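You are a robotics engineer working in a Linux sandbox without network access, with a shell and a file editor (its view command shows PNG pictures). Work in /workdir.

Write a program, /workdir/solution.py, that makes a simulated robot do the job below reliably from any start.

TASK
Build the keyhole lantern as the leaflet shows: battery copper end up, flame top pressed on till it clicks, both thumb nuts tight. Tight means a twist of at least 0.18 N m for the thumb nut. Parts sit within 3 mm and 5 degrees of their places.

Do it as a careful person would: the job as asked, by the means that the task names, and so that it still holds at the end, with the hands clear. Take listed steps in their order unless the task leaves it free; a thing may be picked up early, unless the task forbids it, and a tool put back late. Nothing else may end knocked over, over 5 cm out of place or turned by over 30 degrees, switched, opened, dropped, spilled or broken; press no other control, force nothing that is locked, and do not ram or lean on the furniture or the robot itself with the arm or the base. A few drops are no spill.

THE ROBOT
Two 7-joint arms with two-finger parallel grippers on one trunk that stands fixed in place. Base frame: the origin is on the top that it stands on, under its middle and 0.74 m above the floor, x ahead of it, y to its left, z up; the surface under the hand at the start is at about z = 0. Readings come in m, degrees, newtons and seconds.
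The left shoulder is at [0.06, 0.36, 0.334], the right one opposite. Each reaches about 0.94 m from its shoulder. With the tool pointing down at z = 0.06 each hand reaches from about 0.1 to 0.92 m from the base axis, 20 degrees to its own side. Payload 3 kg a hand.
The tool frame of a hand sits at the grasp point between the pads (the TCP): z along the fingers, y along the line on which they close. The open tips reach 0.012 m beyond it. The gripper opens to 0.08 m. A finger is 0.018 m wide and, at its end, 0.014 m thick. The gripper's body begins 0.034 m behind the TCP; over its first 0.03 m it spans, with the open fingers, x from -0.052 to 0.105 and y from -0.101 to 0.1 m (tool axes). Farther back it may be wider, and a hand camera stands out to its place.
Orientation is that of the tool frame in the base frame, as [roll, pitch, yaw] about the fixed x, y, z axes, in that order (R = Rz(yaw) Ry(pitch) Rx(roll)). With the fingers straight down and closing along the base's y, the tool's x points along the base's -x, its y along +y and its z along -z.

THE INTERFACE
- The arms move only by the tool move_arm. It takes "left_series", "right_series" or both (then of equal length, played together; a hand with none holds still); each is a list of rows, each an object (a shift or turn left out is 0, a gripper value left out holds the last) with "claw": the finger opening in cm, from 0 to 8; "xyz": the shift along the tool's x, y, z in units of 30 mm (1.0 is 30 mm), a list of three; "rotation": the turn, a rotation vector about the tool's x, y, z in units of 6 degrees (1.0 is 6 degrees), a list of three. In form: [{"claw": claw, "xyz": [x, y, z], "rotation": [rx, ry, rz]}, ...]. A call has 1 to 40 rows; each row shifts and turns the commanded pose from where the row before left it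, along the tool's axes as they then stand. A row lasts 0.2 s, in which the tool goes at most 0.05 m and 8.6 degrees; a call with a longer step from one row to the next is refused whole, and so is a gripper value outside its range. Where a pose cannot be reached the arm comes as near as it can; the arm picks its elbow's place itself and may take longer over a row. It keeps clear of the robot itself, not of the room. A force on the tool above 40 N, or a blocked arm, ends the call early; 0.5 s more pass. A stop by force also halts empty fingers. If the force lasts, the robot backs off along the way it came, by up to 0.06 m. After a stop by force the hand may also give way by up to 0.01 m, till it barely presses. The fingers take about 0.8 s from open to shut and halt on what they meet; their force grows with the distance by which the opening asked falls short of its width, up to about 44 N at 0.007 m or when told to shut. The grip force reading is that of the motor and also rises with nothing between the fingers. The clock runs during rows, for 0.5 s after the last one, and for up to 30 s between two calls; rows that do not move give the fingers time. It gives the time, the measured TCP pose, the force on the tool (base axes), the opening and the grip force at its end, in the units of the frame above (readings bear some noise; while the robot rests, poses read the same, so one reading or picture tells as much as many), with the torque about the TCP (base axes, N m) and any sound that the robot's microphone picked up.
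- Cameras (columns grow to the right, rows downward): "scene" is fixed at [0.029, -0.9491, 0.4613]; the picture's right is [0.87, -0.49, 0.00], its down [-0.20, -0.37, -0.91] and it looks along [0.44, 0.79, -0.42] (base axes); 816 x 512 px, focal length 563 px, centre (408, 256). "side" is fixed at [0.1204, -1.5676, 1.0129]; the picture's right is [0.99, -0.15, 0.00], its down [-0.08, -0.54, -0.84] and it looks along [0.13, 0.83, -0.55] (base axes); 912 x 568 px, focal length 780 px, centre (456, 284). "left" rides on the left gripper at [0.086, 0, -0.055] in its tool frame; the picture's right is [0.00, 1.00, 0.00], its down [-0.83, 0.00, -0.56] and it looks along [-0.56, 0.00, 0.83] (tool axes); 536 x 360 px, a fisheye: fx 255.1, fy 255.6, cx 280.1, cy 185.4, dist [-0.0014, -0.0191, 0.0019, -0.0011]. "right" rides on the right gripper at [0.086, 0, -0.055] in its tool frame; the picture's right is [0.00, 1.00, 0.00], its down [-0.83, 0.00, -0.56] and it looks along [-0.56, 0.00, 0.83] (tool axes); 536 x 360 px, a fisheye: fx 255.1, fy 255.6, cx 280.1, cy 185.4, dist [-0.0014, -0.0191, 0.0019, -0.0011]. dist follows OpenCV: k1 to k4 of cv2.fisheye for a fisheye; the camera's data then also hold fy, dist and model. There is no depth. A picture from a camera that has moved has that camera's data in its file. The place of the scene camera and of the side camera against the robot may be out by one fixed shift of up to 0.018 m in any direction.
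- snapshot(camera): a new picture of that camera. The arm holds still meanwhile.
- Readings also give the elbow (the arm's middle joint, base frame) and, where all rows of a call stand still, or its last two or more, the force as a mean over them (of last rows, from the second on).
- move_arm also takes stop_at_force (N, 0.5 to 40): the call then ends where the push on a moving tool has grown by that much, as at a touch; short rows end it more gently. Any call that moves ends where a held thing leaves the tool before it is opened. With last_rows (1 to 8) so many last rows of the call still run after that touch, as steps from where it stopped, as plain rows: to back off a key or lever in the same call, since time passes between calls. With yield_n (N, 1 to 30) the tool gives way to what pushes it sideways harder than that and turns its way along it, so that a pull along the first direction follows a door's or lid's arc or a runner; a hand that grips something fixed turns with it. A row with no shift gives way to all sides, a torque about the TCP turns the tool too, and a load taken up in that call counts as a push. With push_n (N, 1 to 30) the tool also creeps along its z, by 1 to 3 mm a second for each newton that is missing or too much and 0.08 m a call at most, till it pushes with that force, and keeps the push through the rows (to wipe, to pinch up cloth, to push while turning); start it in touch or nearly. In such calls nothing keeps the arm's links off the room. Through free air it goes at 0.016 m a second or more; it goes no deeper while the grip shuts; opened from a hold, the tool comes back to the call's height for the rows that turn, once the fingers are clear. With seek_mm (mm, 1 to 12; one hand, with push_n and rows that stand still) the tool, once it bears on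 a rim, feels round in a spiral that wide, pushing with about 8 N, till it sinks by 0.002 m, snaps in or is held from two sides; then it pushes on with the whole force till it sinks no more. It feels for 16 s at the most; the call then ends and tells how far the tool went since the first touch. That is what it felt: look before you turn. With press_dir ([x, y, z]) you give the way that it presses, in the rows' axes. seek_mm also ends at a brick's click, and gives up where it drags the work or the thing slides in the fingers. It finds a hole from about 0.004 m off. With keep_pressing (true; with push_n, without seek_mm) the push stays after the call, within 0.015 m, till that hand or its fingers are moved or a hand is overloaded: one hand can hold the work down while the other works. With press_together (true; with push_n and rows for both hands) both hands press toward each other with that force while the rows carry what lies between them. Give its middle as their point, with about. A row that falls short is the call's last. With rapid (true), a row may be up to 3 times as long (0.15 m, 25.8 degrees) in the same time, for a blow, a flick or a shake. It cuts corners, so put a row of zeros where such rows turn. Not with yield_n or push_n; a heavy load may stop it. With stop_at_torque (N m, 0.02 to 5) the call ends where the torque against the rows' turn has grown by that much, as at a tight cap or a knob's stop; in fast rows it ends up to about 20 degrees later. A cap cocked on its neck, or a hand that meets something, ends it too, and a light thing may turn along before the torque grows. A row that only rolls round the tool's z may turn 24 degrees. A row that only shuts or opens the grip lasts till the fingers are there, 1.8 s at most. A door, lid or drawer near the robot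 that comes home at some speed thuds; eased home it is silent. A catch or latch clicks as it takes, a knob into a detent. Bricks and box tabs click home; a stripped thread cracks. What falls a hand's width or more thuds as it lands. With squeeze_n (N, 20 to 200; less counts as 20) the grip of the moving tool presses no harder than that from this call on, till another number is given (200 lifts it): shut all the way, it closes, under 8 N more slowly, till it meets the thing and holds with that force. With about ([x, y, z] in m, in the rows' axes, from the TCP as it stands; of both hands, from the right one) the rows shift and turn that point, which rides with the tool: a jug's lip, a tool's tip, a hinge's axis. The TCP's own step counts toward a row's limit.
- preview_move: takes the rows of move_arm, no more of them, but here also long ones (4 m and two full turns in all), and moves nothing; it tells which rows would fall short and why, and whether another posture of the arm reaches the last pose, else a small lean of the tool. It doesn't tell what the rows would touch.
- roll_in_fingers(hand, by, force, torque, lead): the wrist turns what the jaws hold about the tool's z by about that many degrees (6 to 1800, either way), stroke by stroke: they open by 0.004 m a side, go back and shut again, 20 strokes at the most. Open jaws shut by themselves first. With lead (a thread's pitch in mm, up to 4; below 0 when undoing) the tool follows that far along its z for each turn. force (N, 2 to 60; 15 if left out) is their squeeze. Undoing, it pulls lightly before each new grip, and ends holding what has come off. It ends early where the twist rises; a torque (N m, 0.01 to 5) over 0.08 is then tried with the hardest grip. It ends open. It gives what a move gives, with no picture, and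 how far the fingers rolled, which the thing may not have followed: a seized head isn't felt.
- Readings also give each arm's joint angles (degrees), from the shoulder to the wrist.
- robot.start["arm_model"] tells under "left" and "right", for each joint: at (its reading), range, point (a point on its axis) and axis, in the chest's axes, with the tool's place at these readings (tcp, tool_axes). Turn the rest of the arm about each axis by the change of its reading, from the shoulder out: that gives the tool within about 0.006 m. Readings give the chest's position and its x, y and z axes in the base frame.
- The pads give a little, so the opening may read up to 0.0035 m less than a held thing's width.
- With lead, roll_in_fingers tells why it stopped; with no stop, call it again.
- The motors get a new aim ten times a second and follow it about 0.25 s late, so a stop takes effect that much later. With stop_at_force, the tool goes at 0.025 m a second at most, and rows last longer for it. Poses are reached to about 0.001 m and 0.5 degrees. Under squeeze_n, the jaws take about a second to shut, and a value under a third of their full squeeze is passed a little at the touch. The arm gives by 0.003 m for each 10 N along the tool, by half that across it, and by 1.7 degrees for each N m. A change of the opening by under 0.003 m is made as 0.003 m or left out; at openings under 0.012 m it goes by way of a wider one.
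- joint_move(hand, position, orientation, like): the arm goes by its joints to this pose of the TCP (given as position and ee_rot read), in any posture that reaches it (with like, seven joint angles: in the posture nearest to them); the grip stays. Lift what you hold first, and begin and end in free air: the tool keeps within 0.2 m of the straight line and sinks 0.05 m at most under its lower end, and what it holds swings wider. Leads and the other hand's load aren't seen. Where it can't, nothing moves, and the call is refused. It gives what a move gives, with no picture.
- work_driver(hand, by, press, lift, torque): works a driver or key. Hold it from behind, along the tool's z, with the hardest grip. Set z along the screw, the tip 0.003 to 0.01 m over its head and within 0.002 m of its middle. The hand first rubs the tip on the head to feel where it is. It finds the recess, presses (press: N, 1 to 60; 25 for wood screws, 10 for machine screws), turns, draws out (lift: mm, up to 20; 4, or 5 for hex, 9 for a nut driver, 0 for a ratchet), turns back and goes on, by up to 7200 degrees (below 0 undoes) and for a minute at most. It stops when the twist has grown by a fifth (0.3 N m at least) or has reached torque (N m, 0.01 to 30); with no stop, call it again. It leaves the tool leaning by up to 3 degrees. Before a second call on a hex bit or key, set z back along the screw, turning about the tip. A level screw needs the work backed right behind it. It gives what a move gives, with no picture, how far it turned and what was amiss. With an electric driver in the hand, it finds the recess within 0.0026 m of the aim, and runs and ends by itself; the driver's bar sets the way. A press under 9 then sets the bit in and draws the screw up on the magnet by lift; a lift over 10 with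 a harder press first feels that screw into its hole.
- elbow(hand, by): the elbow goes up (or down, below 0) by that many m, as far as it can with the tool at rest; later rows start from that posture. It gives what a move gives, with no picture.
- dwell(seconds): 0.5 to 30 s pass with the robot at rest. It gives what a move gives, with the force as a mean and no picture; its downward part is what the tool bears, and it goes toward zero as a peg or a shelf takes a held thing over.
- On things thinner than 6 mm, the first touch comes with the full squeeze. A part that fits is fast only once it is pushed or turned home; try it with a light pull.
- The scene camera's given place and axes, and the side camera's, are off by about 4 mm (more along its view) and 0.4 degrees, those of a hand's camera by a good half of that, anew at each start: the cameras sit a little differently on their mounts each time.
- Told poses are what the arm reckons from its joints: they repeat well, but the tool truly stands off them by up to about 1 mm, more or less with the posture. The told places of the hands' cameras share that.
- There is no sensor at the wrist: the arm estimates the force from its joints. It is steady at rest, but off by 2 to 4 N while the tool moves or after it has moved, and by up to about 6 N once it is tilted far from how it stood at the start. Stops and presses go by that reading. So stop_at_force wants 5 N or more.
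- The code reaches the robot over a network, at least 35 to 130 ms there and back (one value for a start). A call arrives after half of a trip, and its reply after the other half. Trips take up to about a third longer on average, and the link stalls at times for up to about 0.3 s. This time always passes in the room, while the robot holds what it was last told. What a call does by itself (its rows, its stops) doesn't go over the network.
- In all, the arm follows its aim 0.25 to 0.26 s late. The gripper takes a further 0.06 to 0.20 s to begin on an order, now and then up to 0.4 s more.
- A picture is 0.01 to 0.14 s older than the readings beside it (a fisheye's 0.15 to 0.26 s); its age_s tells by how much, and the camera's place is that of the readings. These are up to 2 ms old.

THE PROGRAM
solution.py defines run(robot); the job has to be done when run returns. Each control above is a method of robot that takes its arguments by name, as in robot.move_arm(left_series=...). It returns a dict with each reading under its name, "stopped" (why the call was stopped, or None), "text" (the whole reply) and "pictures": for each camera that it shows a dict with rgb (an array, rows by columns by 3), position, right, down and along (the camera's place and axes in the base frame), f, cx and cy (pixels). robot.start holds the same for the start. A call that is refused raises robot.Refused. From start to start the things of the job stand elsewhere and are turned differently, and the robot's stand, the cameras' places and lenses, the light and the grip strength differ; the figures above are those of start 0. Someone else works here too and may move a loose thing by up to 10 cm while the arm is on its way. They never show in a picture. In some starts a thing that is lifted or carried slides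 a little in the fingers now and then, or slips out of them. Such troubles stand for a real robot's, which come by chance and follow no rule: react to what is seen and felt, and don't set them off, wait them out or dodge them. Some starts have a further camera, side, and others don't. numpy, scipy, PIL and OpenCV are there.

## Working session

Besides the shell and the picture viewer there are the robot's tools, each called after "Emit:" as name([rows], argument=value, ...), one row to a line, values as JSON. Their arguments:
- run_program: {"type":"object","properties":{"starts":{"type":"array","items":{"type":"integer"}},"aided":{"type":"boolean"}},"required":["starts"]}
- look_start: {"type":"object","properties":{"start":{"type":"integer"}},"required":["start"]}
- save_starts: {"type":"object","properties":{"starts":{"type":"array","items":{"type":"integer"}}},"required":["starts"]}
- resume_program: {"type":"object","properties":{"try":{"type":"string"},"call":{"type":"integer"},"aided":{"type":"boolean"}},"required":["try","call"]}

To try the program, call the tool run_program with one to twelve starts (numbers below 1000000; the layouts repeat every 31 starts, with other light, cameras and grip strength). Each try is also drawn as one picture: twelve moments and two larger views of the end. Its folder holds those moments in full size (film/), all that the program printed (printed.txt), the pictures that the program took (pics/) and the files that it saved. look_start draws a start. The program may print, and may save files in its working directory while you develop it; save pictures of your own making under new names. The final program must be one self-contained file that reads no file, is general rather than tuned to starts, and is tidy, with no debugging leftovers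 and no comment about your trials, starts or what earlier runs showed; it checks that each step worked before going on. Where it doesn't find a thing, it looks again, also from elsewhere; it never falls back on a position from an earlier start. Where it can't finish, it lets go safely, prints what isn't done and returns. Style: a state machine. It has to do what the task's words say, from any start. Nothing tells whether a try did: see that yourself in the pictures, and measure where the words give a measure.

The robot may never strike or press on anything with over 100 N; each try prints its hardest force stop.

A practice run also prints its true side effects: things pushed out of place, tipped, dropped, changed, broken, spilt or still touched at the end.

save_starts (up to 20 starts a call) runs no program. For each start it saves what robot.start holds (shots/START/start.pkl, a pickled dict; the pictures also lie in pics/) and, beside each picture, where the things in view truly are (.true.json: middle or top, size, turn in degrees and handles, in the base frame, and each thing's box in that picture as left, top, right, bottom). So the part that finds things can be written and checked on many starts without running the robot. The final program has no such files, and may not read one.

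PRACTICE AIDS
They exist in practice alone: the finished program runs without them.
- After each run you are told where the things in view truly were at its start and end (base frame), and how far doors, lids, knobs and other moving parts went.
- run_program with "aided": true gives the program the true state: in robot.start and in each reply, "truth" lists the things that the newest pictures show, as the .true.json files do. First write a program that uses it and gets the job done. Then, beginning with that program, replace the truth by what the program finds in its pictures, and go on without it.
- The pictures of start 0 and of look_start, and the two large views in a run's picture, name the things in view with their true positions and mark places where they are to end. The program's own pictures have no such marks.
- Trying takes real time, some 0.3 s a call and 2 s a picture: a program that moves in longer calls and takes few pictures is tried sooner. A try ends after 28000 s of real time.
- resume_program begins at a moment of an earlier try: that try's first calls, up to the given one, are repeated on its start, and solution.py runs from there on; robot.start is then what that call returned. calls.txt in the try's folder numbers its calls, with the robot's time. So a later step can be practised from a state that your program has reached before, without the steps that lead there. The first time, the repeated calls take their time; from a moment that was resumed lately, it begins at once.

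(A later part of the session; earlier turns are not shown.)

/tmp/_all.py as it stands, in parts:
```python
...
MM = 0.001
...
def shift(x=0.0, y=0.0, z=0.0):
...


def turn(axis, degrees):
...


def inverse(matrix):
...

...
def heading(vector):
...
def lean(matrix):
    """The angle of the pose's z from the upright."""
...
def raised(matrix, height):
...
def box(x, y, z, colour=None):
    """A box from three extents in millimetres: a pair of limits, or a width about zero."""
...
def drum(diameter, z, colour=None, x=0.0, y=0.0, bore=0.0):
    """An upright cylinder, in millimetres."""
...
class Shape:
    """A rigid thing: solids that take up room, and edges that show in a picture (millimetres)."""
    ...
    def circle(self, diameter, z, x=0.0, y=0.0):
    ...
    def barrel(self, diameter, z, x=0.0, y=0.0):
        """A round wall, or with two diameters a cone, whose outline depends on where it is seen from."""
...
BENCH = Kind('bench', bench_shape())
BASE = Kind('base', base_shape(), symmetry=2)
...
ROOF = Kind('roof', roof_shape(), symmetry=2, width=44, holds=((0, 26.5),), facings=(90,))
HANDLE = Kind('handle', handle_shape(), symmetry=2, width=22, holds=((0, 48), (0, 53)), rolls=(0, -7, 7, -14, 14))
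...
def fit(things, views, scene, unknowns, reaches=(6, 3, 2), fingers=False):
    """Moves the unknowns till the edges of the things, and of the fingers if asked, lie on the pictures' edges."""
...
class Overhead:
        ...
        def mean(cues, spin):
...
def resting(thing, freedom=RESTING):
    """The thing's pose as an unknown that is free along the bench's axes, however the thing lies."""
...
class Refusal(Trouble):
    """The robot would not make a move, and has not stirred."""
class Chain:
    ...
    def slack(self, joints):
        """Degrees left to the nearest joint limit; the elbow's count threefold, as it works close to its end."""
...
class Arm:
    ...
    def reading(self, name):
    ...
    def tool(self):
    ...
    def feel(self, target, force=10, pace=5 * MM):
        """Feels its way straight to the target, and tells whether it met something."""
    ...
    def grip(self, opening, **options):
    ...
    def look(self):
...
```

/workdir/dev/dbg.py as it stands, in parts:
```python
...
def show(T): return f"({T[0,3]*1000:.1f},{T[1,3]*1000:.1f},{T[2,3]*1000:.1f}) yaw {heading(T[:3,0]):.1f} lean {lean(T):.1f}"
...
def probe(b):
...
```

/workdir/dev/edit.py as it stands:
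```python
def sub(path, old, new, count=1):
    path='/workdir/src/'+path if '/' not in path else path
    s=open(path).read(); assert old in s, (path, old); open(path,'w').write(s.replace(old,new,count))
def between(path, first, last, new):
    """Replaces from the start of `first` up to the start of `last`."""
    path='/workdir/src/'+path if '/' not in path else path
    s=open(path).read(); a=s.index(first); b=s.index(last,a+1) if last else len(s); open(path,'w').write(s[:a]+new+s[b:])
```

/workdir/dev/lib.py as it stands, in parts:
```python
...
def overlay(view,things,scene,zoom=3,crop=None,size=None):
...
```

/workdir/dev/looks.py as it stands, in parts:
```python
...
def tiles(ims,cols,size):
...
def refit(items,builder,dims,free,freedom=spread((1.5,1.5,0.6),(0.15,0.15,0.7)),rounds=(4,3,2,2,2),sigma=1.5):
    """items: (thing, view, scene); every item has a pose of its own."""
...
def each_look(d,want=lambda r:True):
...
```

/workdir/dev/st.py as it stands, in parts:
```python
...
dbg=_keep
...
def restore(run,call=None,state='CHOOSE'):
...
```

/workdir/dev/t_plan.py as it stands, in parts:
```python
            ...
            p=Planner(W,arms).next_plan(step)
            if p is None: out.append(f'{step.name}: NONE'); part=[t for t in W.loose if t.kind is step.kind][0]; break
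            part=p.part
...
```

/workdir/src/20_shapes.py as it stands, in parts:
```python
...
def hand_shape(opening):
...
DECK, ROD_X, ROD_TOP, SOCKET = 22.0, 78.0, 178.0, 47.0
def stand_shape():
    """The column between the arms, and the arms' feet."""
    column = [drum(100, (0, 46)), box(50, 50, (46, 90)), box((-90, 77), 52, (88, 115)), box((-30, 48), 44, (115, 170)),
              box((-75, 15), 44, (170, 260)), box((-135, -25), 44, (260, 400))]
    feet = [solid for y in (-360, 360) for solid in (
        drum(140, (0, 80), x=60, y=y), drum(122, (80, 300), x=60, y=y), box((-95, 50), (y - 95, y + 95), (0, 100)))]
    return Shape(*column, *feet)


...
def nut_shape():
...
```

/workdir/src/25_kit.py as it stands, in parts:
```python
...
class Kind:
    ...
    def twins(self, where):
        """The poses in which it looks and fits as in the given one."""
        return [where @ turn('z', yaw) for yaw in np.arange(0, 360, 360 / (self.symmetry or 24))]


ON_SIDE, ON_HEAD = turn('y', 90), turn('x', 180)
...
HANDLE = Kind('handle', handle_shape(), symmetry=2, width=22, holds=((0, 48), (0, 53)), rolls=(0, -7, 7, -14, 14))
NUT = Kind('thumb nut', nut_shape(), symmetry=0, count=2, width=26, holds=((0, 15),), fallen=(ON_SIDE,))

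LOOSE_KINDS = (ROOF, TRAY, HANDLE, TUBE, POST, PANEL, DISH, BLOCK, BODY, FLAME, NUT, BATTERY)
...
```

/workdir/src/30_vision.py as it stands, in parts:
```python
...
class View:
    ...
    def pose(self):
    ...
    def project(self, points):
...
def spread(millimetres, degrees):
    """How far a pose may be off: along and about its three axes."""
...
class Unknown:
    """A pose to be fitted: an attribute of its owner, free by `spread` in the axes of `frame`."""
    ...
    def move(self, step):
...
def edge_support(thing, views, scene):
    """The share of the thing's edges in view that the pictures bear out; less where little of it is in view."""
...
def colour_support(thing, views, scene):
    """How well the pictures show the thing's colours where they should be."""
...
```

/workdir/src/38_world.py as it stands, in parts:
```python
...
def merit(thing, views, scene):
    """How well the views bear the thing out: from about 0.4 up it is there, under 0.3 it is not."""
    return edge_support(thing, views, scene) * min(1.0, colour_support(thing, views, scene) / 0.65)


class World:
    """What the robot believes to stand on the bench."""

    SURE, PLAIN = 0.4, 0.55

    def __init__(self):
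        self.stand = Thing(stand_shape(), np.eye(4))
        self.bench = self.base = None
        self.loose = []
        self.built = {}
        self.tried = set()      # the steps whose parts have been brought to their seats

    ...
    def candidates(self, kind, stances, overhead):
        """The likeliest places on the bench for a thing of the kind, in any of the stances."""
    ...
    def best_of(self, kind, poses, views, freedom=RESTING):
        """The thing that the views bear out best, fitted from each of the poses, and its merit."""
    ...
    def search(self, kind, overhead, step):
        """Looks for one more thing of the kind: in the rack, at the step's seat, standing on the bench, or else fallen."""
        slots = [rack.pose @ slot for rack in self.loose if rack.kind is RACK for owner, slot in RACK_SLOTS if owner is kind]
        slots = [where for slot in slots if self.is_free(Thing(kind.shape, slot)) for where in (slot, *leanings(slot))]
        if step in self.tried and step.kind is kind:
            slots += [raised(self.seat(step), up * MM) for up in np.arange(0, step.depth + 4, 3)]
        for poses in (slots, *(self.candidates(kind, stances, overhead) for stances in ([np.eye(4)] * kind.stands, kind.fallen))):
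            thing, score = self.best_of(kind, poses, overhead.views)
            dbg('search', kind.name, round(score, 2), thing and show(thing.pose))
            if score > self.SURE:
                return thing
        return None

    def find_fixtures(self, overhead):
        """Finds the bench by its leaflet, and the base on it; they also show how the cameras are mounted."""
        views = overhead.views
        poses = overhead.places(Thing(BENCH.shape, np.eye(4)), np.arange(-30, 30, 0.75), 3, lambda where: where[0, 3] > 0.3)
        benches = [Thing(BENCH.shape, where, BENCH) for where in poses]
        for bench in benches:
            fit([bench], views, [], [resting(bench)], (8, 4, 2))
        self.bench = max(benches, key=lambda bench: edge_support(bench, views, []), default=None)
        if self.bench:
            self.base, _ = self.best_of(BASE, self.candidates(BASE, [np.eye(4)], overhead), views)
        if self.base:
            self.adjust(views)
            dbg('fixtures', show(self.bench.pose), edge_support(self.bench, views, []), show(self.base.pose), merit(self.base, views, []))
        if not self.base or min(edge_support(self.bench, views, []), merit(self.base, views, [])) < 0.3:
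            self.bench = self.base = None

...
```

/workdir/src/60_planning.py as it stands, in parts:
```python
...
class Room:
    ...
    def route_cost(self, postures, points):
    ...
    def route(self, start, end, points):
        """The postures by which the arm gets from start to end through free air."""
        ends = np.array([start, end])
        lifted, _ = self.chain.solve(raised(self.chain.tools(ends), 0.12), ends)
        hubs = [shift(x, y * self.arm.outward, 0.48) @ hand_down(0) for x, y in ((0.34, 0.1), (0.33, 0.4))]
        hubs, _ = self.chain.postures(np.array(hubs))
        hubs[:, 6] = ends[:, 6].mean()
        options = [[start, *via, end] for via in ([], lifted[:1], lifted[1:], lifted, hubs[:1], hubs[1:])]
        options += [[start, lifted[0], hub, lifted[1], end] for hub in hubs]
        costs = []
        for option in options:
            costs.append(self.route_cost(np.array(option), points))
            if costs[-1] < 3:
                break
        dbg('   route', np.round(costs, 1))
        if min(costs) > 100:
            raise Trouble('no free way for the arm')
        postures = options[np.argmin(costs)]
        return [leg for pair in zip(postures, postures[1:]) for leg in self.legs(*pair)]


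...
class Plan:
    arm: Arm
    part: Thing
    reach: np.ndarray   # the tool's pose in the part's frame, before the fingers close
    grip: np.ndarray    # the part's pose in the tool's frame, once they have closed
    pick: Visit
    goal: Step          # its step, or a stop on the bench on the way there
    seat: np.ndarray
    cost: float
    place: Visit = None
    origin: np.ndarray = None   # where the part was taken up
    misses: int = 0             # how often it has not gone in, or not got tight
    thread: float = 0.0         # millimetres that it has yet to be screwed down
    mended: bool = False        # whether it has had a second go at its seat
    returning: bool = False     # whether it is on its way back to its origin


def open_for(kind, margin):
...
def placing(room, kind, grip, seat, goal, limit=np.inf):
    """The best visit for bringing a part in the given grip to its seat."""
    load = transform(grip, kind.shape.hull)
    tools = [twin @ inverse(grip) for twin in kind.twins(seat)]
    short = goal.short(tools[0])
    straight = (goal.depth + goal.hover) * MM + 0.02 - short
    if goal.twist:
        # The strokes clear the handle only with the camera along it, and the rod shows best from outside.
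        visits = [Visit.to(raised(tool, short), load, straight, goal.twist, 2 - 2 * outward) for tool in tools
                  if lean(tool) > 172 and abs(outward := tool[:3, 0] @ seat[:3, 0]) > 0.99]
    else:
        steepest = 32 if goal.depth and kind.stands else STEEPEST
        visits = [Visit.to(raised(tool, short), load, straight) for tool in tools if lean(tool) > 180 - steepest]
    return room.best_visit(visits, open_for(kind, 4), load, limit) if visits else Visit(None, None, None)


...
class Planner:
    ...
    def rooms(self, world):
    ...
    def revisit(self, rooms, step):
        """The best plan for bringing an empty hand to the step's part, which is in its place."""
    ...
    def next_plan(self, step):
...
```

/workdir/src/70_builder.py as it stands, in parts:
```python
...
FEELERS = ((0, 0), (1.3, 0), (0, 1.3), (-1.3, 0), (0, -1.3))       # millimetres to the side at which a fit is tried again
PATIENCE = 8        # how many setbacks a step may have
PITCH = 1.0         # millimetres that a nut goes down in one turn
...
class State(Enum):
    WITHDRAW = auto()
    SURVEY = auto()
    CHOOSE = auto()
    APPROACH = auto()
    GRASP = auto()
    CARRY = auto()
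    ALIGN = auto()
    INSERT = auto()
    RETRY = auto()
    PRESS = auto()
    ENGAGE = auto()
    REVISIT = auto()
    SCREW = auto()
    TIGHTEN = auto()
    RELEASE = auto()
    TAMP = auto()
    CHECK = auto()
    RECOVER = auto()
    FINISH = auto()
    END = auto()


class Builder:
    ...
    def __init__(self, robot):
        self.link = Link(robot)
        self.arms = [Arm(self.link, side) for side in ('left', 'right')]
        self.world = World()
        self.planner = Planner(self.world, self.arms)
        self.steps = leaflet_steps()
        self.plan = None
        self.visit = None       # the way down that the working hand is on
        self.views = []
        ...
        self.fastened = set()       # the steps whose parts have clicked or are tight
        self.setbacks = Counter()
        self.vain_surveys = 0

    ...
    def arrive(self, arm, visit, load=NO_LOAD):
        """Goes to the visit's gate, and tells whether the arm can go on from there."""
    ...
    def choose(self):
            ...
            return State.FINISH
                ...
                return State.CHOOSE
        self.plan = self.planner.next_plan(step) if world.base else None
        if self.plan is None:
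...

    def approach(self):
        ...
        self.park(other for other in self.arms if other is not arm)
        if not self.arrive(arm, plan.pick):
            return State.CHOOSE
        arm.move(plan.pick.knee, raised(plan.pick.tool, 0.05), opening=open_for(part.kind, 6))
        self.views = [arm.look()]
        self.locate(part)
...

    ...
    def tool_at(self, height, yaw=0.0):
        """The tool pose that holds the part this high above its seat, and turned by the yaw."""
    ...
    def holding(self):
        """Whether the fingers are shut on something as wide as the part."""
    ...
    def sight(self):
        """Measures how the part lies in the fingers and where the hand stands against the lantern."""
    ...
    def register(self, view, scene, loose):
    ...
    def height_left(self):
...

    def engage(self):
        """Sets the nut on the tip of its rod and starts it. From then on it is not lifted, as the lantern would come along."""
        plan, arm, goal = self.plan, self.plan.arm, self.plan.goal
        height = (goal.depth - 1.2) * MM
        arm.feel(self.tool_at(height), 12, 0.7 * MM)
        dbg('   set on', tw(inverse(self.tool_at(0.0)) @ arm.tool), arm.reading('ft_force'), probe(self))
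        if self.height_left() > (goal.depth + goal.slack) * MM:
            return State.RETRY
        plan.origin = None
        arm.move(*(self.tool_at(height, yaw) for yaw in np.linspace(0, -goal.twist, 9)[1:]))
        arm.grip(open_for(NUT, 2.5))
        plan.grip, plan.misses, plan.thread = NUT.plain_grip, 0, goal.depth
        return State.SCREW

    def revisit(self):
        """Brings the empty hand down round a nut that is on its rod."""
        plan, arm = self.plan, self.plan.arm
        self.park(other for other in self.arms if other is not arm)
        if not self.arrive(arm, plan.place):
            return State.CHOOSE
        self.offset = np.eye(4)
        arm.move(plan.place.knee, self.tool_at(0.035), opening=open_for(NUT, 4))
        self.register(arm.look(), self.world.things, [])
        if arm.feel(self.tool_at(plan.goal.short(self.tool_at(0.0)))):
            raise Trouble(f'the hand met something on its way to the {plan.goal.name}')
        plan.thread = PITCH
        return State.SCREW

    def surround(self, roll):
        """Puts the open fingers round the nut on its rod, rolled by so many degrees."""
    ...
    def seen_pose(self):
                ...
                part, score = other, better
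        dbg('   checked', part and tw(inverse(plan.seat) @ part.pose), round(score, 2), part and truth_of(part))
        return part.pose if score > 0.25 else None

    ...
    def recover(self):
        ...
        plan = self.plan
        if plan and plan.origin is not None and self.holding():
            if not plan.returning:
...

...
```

View /tmp/o.png

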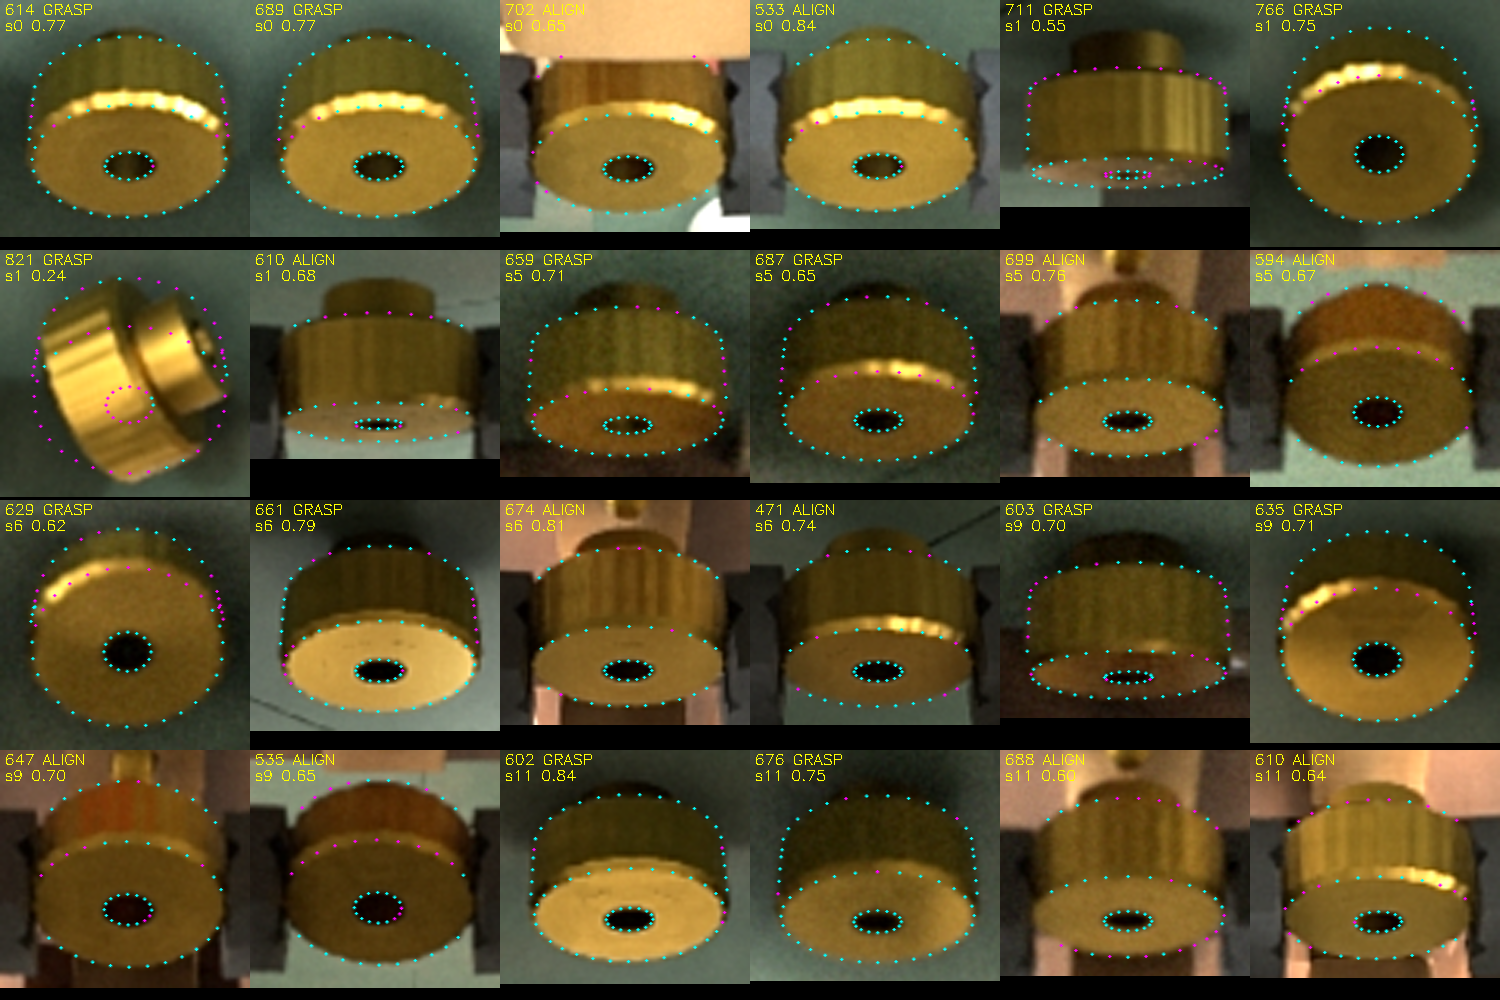

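```bash
cd /workdir && cat > /tmp/b.py <<'E'
exec(open('/workdir/dev/looks.py').read())
def nut(top=24.4,h=17.1,hole=6,dia=25.6,low=6.5,hub=14.,lowd=25.6):
    shape = Shape(drum(hub-0.2, (0, low)), drum(min(dia,lowd)-0.1, (low, h-0.9), 'brass', bore=6)).barrel(dia, (6.5, 16)).barrel(hub,(0,6.5))
    return shape.circle(top, h).circle(hole, h).circle(lowd, low).circle(hub,0.2)
items=[];tags=[]
for s in ('036_start0','036_start1','036_start5','036_start6','036_start9','036_start11','033_start3','033_start7'):
    for r in each_look(f'runs/{s}',lambda r:'part' in r and r['part'][1]=='thumb nut' and r['state'] in('GRASP','APPROACH') and r['call']<780):
        t=r['thing']; t.pose=shift(*t.pose[:2,3],0); items.append((t,r['view'],list(r['scene'].values()))); tags.append((s[-2:],r['side'][0],r['state'][0]))
dims,its=refit(items,nut,dict(top=24.4,h=17.1,hole=6,dia=25.6,low=6.5,hub=14.,lowd=25.6),['top','h','hole','dia','low','hub','lowd'],freedom=spread((2,2,0.8),0.02))
print([(''.join(g),round(t.pose[2,3]*1000,1)) for g,(t,_,_) in zip(tags,its)])
E
python3 /tmp/b.py | sed 's/np.float64//g; s/[(),'"'"']//g'
```

```text
top=23.820.05 h=17.160.11 hole=6.100.05 dia=25.850.08 low=6.950.12 hub=15.520.24 lowd=25.580.09 | support 0.78 n 52 dz -0.05
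[t0rA -0.2 t0rG -0.4 t0rA -0.3 t0rG -0.2 t0rA -0.4 t0rG -0.4 t1lA -0.1 t1lG 0.1 t1rA -0.2 t1rG 0.1 t1lA -0.3 t1lG -0.1 t1lA -0.1 t1lG -0.1 t5lA 0.3 t5lG 0.3 t5lA -0.3 t5lG 0.2 t5lA -0.3 t5lG 0.3 t6lA -0.1 t6lG 0.3 t6rA 0.2 t6rG 0.2 t6rA -0.1 t6rG -0.1 t6lA 0.3 t6lG 0.5 t9lA -0.4 t9lG -0.2 t9rA -0.4 t9rG -0.1 t9lA -0.2 t9lG -0.2 11rA -0.2 11rG 0.0 11lA 0.1 11lG -0.1 t3lA 0.1 t3lG 0.3 t3rA -0.3 t3rG -0.3 t3rA -0.1 t3rG 0.0 t3rA -0.0 t3rG -0.1 t7lA 0.3 t7lG 0.1 t7rA -0.2 t7rG 0.1 t7rA 0.1 t7rG 0.1]
```

```bash
cd /workdir && python3 - <<'E'
exec(open('dev/edit.py').read())
between('20_shapes.py',"def nut_shape","def rack_shape",'''def nut_shape():
    shape = Shape(drum(15.3, (0, 7), bore=6), drum(25.5, (7, 16.3), 'brass', bore=6)).barrel(25.85, (7, 16)).barrel(15.5, (0, 7))
    return shape.circle(23.8, 17.1).circle(6.1, 17.1).circle(25.6, 7).circle(15.5, 0).circle(7, 0)


''')
E
cat > /tmp/b.py <<'E'
exec(open('/workdir/dev/looks.py').read())
ims=[]
for s in (0,1,5,6,9,11):
    last=None
    for r in each_look(f'runs/036_start{s}',lambda r:r.get('goal','').startswith('thumb nut ') and r['state'] in('ALIGN','CHECK')):
        v=r['view']; sc=list(r['scene'].values()); base=next(t for t in sc if t.kind is BASE); side=-1 if r['goal'][-1]=='1' else 1
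        seat=base.pose@shift(side*ROD_X*MM,0,0.172); off=v.pose@inverse(v.told@v.camera.mount); R=r['tool'][:3,:3]
        if r['state']=='ALIGN':
            aim=(inverse(off)@seat)[:3,3]; v.drift=np.eye(4)
            lantern=[t for t in sc if t is not r['thing'] and t.kind is not BENCH and np.linalg.norm((t.pose-base.pose)[:2,3])<0.1]
            free=[resting(t,spread((1,1,0.15),(0.1,0.1,0.7))) for t in lantern if t.kind in(ROOF,HANDLE)]
            for u in free: u.owner.pose[2,3]=base.pose[2,3]+(0.152 if u.owner.kind is ROOF else 0.164); u.start=u.owner.pose.copy()
            fit(lantern,[v],sc,[Unknown(v,'drift',spread(1,0.1)),*free],(4,3,2))
            off2=v.pose@inverse(v.told@v.camera.mount); aim2=(inverse(off2)@seat)[:3,3]
            H=turn('z',heading(R[:,0]))[:3,:3]
            last=(r['goal'],aim,aim2,H); print(s,r['call'],r['side'],'new-old',((aim2-aim)@H*1000).round(2),'old',((aim-seat[:3,3])@H*1000).round(2))
            r['thing'].pose=off2@r['tool']@r['grip']; v.rgb=np.clip(v.rgb*1.3,0,255)
            im=overlay(v,lantern,sc,zoom=5); x,y=(v.project(raised(seat,0.003)[:3,3])*5).astype(int); ims.append(im[max(y-110,0):y+110,x-110:x+110])
        elif last and last[0]==r['goal']:
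            v.drift=np.eye(4); t=r['thing']; t.pose=inverse(off)@raised(seat,0.0009*(side<0)); fit([t],[v],sc,[resting(t,spread((2,2,1),0.05))],(4,3,2)); p=raised(t.pose,-0.0009*(side<0))[:3,3]
            print('     aim-nut old',((last[1]-p)@last[3]*1000).round(2),'new',((last[2]-p)@last[3]*1000).round(2),round(edge_support(t,[v],sc),2)); last=None
tiles(ims,6,220)
E
python3 /tmp/b.py
```

```text
0 622 right new-old [-0.03 -0.17 -0.58] old [-0.44  0.52  1.  ]
0 626 right new-old [-0.12 -0.1  -0.46] old [-0.38  0.36  0.93]
     aim-nut old [-0.59  0.52  0.09] new [-0.72  0.43 -0.37] 0.67
0 698 right new-old [-0.23 -0.08 -0.44] old [-0.06  0.63  0.45]
0 702 right new-old [-0.11 -0.26 -0.31] old [-0.26  0.47  0.25]
     aim-nut old [0.36 0.3  0.44] new [0.25 0.04 0.13] 0.67
1 642 right new-old [ 0.22 -0.05 -0.7 ] old [-0.43 -0.44  0.17]
1 646 right new-old [ 0.24 -0.06 -0.76] old [-0.46 -0.49  0.37]
     aim-nut old [-0.4  -0.35  0.58] new [-0.15 -0.41 -0.19] 0.67
5 594 left new-old [-0.27  0.19  0.57] old [ 0.12 -0.58  0.38]
5 598 left new-old [-0.06  0.26  0.53] old [ 0.19 -0.93  0.24]
     aim-nut old [ 0.21 -0.02 -0.46] new [0.15 0.24 0.07] 0.62
5 695 left new-old [ 0.1  -0.01  0.75] old [-0.02 -0.62  0.1 ]
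5 699 left new-old [0.24 0.13 0.7 ] old [-0.33 -0.72  0.36]
     aim-nut old [ 0.02 -0.67 -0.25] new [ 0.25 -0.54  0.44] 0.58
6 562 right new-old [ 0.32  0.18 -1.08] old [-0.28  0.33  1.09]
6 566 right new-old [ 0.27  0.16 -1.18] old [-0.27  0.73  0.82]
     aim-nut old [-0.15  0.01  0.26] new [ 0.12  0.17 -0.92] 0.62
6 670 left new-old [-0.31 -0.15 -1.04] old [ 0.02 -0.08  1.2 ]
6 674 left new-old [-0.18 -0.1  -1.05] old [-0.04 -0.01  1.35]
9 535 left new-old [-0.18  0.08  0.35] old [0.34 0.02 0.15]
9 539 left new-old [-0.18  0.1   0.39] old [ 0.26 -0.16 -0.12]
     aim-nut old [ 0.55  0.81 -0.04] new [0.38 0.91 0.35] 0.7
9 643 left new-old [-0.03  0.14  0.4 ] old [-0.09 -0.33  0.26]
9 647 left new-old [0.21 0.11 0.41] old [-0.58 -0.5   0.16]
     aim-nut old [-0.5  -0.43 -0.41] new [-0.29 -0.32 -0.  ] 0.68
11 610 right new-old [ 0.19 -0.13 -0.18] old [0.13 0.43 0.6 ]
11 614 right new-old [ 0.36 -0.12 -0.4 ] old [-0.16  0.67  0.76]
     aim-nut old [-0.12  0.35 -0.02] new [ 0.24  0.23 -0.42] 0.72
11 684 left new-old [ 0.01  0.27 -0.28] old [ 0.28 -0.6   0.73]
11 688 left new-old [-0.06  0.23 -0.29] old [ 0.38 -0.93  0.64]
     aim-nut old [-0.34 -0.19  0.48] new [-0.4   0.05  0.18] 0.58
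```

View /tmp/o.png

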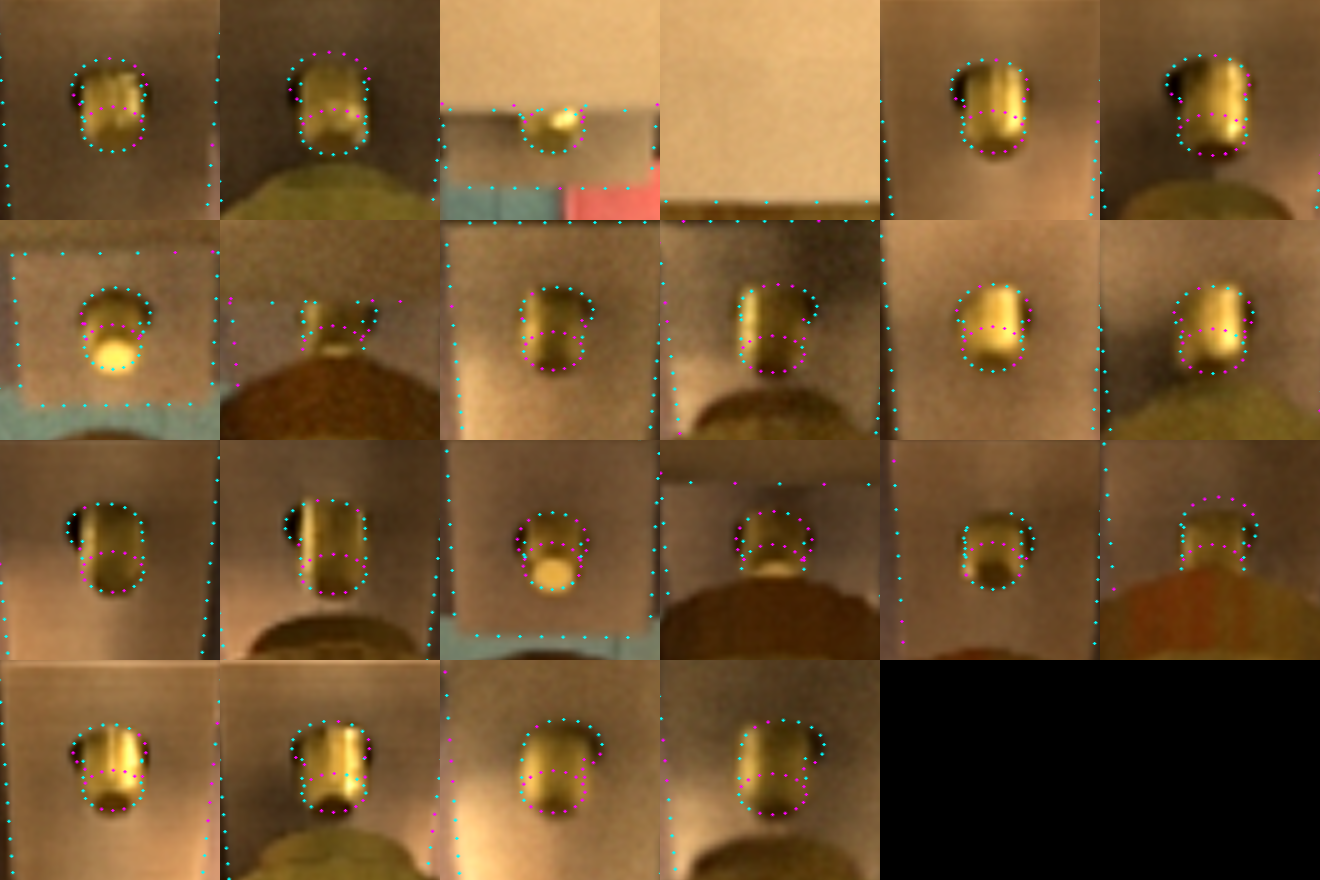

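```bash
cd /workdir && python3 - <<'E'
exec(open('dev/edit.py').read())
B='70_builder.py'; P='60_planning.py'; W='38_world.py'
sub('25_kit.py',"(self.symmetry or 24)","(self.symmetry or 48)")
sub('25_kit.py',"width=26, holds=((0, 15),), fallen=(ON_SIDE,))","width=26, holds=((0, 15),),\n           fallen=(ON_SIDE, ON_HEAD, turn('y', 54)))")
sub('20_shapes.py',"""box((-30, 48), 44, (115, 170)),
              box((-75, 15), 44, (170, 260)), box((-135, -25), 44, (260, 400))]""","""box((-30, 48), 32, (115, 170)),
              box((-75, 15), 32, (170, 260)), box((-135, -25), 32, (260, 400))]""")
sub(P,"abs(outward := tool[:3, 0] @ seat[:3, 0]) > 0.99]","abs(tool[:3, 1] @ seat[:3, 1]) > 0.997]")
sub(P,"2 - 2 * outward)","2 - 2 * tool[:3, 0] @ seat[:3, 0])")
between(P,"        costs = []\n        for option in options","        postures = options[np.argmin",'''        strays = np.random.default_rng(0).normal(ends.mean(axis=0), (25, 15, 25, 20, 30, 25, 30), (150, 7))
        options += [[start, stray, end] for stray in strays[self.chain.slack(strays) > 5]]
        costs = []
        for option in options:
            costs.append(self.route_cost(np.array(option), points))
            if min(costs) < max(3, len(costs) / 3):
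                break
        dbg('   route', len(costs), round(min(costs), 1))
        if min(costs) > 100:
            raise Refusal('no free way for the arm')
''')
sub(W,"min(1.0, colour_support(thing, views, scene) / 0.65)","np.clip(colour_support(thing, views, scene) / 0.65, 0.5, 1.0)")
between(W,"        for poses in (slots,","    def find_fixtures",'''        best, bar = None, self.SURE
        for poses in (slots, *(self.candidates(kind, stances, overhead) for stances in ([np.eye(4)] * kind.stands, kind.fallen))):
            thing, score = self.best_of(kind, poses, overhead.views)
            dbg('search', kind.name, round(score, 2), thing and show(thing.pose))
            if score > bar:
                best, bar = thing, score
            if score > self.CERTAIN:
                break
        return best

''')
sub(W,"SURE, PLAIN = 0.4, 0.55","SURE, PLAIN, CERTAIN = 0.4, 0.55, 0.68")
sub(B,"""        if not self.arrive(arm, plan.pick):
            return State.CHOOSE
        arm.move(plan.pick.knee, raised(plan.pick.tool, 0.05), opening=open_for(part.kind, 6))
""","""        arm.grip(open_for(part.kind, 6))
        if not self.arrive(arm, plan.pick):
            return State.CHOOSE
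        arm.move(plan.pick.knee, raised(plan.pick.tool, 0.05))
""")
between(B,"    def engage(self):","    def revisit(self):",'''    def engage(self):
        """Sets the nut on the tip of its rod and starts it."""
        plan, arm, goal = self.plan, self.plan.arm, self.plan.goal
        height = (goal.depth - 1.2) * MM
        arm.feel(self.tool_at(height), 12, 0.7 * MM)
        dbg('   set on', round(self.height_left() * 1000, 2), arm.reading('ft_force'), probe(self))
        if self.height_left() > (goal.depth + goal.slack) * MM:
            return State.RETRY
        plan.threaded = True
        arm.move(*(self.tool_at(height, yaw) for yaw in np.linspace(0, -goal.twist, 9)[1:]))
        return State.TUG

    def tug(self):
        """Tries the nut with a light pull before letting go: if it has caught the thread, it does not rise on its rod."""
        plan, arm, goal = self.plan, self.plan.arm, self.plan.goal
        rest = raised(arm.aim, MM)
        arm.move(self.tool_at((goal.depth + 3.5) * MM, -goal.twist))
        self.sight()
        dbg('   tugged', round(self.height_left() * 1000, 2), round((arm.tool - arm.aim)[2, 3] * 1000, 2), arm.reading('ft_force'))
        if self.height_left() > (goal.depth + 2.2) * MM:
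            plan.threaded = False
            return State.RETRY
        arm.move(rest)
        arm.grip(open_for(NUT, 2.5))
        self.register(arm.look(), [*self.world.things, plan.part], [])
        plan.grip, plan.misses, plan.thread = NUT.plain_grip, 0, goal.depth
        return State.SCREW

''')
sub(B,"    ENGAGE = auto()\n","    ENGAGE = auto()\n    TUG = auto()\n")
sub(B,"if plan and plan.origin is not None and self.holding():","if plan and plan.origin is not None and not plan.threaded and self.holding():")
sub(P,"    thread: float = 0.0 ","    threaded: bool = False      # whether it may have caught on its rod, so that the lantern would come along\n    thread: float = 0.0 ")
sub(B,"""        dbg('   checked', part and""","""        if part and abs((part.pose - plan.seat)[2, 3]) < 1.5 * MM:
            part = world.best_of(kind, [plan.seat], [view], spread((1, 1, 0.03), (0.2, 0.2, 1)))[0] or part
        dbg('   checked', part and""")
s=open('src/'+B).read()
s=s.replace('self.setbacks','self.attempts').replace("PATIENCE = 8        # how many setbacks a step may have","PATIENCE = 20       # how many plans and setbacks a step may have")
s=s.replace("""        self.plan = self.planner.next_plan(step)""","""        self.attempts[step] += step not in world.built
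        self.plan = self.planner.next_plan(step)""")
open('src/'+B,'w').write(s)
E
cat > dev/t_plan2.py <<'E'
exec(open('/workdir/dev/st.py').read())
VERBOSE[0]=False
for run in sys.argv[1:]:
    b=restore(run); W=b.world; out=[]; t0=time.time()
    for step in b.steps:
        for _ in range(6):
            p=b.planner.next_plan(step)
            if p is None: out.append(f'{step.name}: NONE'); part=[t for t in W.loose if t.kind is step.kind][0]; break
            part=p.part
            room=b.planner.rooms(W)[b.arms.index(p.arm)]
            try: room.route(p.arm.berth_posture,p.pick.posture,hand_shape(open_for(part.kind,6)).hull); ok=''
            except Refusal: ok=' NONE route'
            out.append(f"{part.kind.name[:8]}{'*' if p.goal is not step else ''} {p.arm.side[0]}{180-lean(p.pick.tool):.0f} {p.pick.cost:.1f}/{p.cost:.1f}{ok}")
            if p.goal is step: break
            part.pose=p.seat
        part.pose=W.seat(step); W.loose.remove(part); W.built[step]=part
    print(run.split('start')[-1],round(time.time()-t0),' | '.join(out),flush=True)
E
python3 dev/t_plan2.py runs/036_start12
```

```text
12 102 dish* r52 34.6/42.2 NONE route | dish r8 0.4/5.3 | candle b l15 0.8/4.7 | battery r0 3.5/5.2 | flame to r0 0.6/1.0 | amber tu l0 0.4/0.5 | post l0 0.7/0.9 | handle* r0 2.1/2.2 | post l0 0.4/0.6 | post l8 1.3/2.1 | post l7 0.8/1.6 | panel r0 0.4/1.3 | panel r0 0.9/2.4 | panel r0 0.4/1.3 | panel l0 0.6/2.5 | roof l7 1.9/2.2 | handle r0 0.3/0.4 | thumb nu* l22 1.5/2.9 | thumb nu r8 0.4/0.9 | thumb nu* l22 2.9/4.3 | thumb nu l8 0.5/1.2
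```

```bash
cd /workdir && ls && wc -l src/*.py && cat build.sh
```

```text
build.sh
dev
pics
runs
shots
solution.py
src
start0
view
   280 src/10_geometry.py
   164 src/20_shapes.py
    95 src/25_kit.py
   280 src/30_vision.py
    86 src/35_search.py
   190 src/38_world.py
   223 src/40_arms.py
   302 src/60_planning.py
   475 src/70_builder.py
  2095 total
# NOTES (dev)
Leaflet: 1 base(fixed by cleats, 2 rods) 2 dish 3 body 4 battery 5 flame top 6 tube 7 posts x4 8 panels x4 9 roof 10 handle 11 nuts x2
shots/N = saved starts 0..30 (truth capped to 16 things; base not listed). start 17: battery lies on its side. Wooden block with hole + red tray are spare things.
dev/mont.py out cols scale files... ; dev/truth.py things(s)
Rough dims (mm): base 190x140x18, sockets ~19 sq at +-47.5, recess D61, rods at +-78.5 top z 177; posts grooves 9x5 on local +x,+y; roof holes D8 at +-78.5, knob 44x44
Hand cam told mount: (0.0856,0,-0.0545) in tool, tilt 34.25deg; true mount off ~2mm. dev/cam0.py = Cam(path), plane(), tri()
Right arm can't point straight down within ~0.25 of its shoulder at low z (elbow limit 174).
Motion: commanded pose persists across calls (rows accumulate); stick-slip ~1mm/0.3deg. preview_move text: "every row is in reach" or "... would fall short". Pads flat.
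Hand (tool frame): pad z +12..-7, x+-9, y w/2..w/2+14.5; finger root z -24..-34 y to w/2+26; body z -34..-112 x+-20..30 y+-102; box x -52..-30 z -47..-83 y+-15; camera x74..112 z-50..-85; link7 r45 z<-110, pilot along y to 90; link6 lowest 156 above TCP; link5 on +axis6 side
Stand at origin: r50 z0-50, plate x -120..85 y+-28 z 95..120, pole slants to -x.
Code: src/*.py concatenated by build.sh into solution.py
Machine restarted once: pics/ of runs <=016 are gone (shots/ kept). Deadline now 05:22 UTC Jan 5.
SLIP seen (run 017 start 6): post slid 4.7 mm down during carry. dev/edit.py: sub(), between(). dev/looks.py: load_looks(run), crop, refit.
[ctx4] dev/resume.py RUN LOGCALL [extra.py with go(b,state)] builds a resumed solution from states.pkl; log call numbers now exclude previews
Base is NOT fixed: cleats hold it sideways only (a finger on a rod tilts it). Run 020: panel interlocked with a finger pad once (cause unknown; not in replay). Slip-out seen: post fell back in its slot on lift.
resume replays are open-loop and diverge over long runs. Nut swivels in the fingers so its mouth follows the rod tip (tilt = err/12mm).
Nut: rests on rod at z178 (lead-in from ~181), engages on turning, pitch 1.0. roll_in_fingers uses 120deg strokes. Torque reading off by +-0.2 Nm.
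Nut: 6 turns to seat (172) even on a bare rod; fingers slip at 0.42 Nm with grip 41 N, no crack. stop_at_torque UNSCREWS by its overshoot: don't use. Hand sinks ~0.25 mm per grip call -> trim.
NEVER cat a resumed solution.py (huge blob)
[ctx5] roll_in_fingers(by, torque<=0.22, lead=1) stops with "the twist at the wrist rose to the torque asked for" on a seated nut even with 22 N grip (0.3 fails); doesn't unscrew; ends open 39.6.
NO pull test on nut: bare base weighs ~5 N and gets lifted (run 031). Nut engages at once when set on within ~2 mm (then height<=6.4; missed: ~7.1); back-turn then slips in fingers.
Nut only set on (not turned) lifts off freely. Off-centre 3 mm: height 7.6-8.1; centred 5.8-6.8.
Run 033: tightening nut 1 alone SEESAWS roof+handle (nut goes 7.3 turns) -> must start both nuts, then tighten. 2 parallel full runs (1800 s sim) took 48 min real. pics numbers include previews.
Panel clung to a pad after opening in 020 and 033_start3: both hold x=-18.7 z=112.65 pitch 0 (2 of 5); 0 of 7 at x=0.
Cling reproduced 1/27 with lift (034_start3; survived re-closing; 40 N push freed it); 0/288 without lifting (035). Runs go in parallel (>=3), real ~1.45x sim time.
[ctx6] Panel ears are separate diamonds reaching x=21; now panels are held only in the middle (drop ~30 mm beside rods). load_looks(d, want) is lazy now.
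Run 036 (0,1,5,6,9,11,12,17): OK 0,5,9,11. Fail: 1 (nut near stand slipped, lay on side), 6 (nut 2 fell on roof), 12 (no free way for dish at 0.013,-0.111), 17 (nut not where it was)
#!/bin/bash
# usage: build.sh final | build.sh [extra dev file ...]
cd /workdir
if [ "$1" = final ]; then cat src/*.py | grep -v '^\s*dbg(' > solution.py; else cat src/*.py dev/dbg.py "$@" > solution.py; fi
python3 -m py_compile solution.py && rm -rf __pycache__
```

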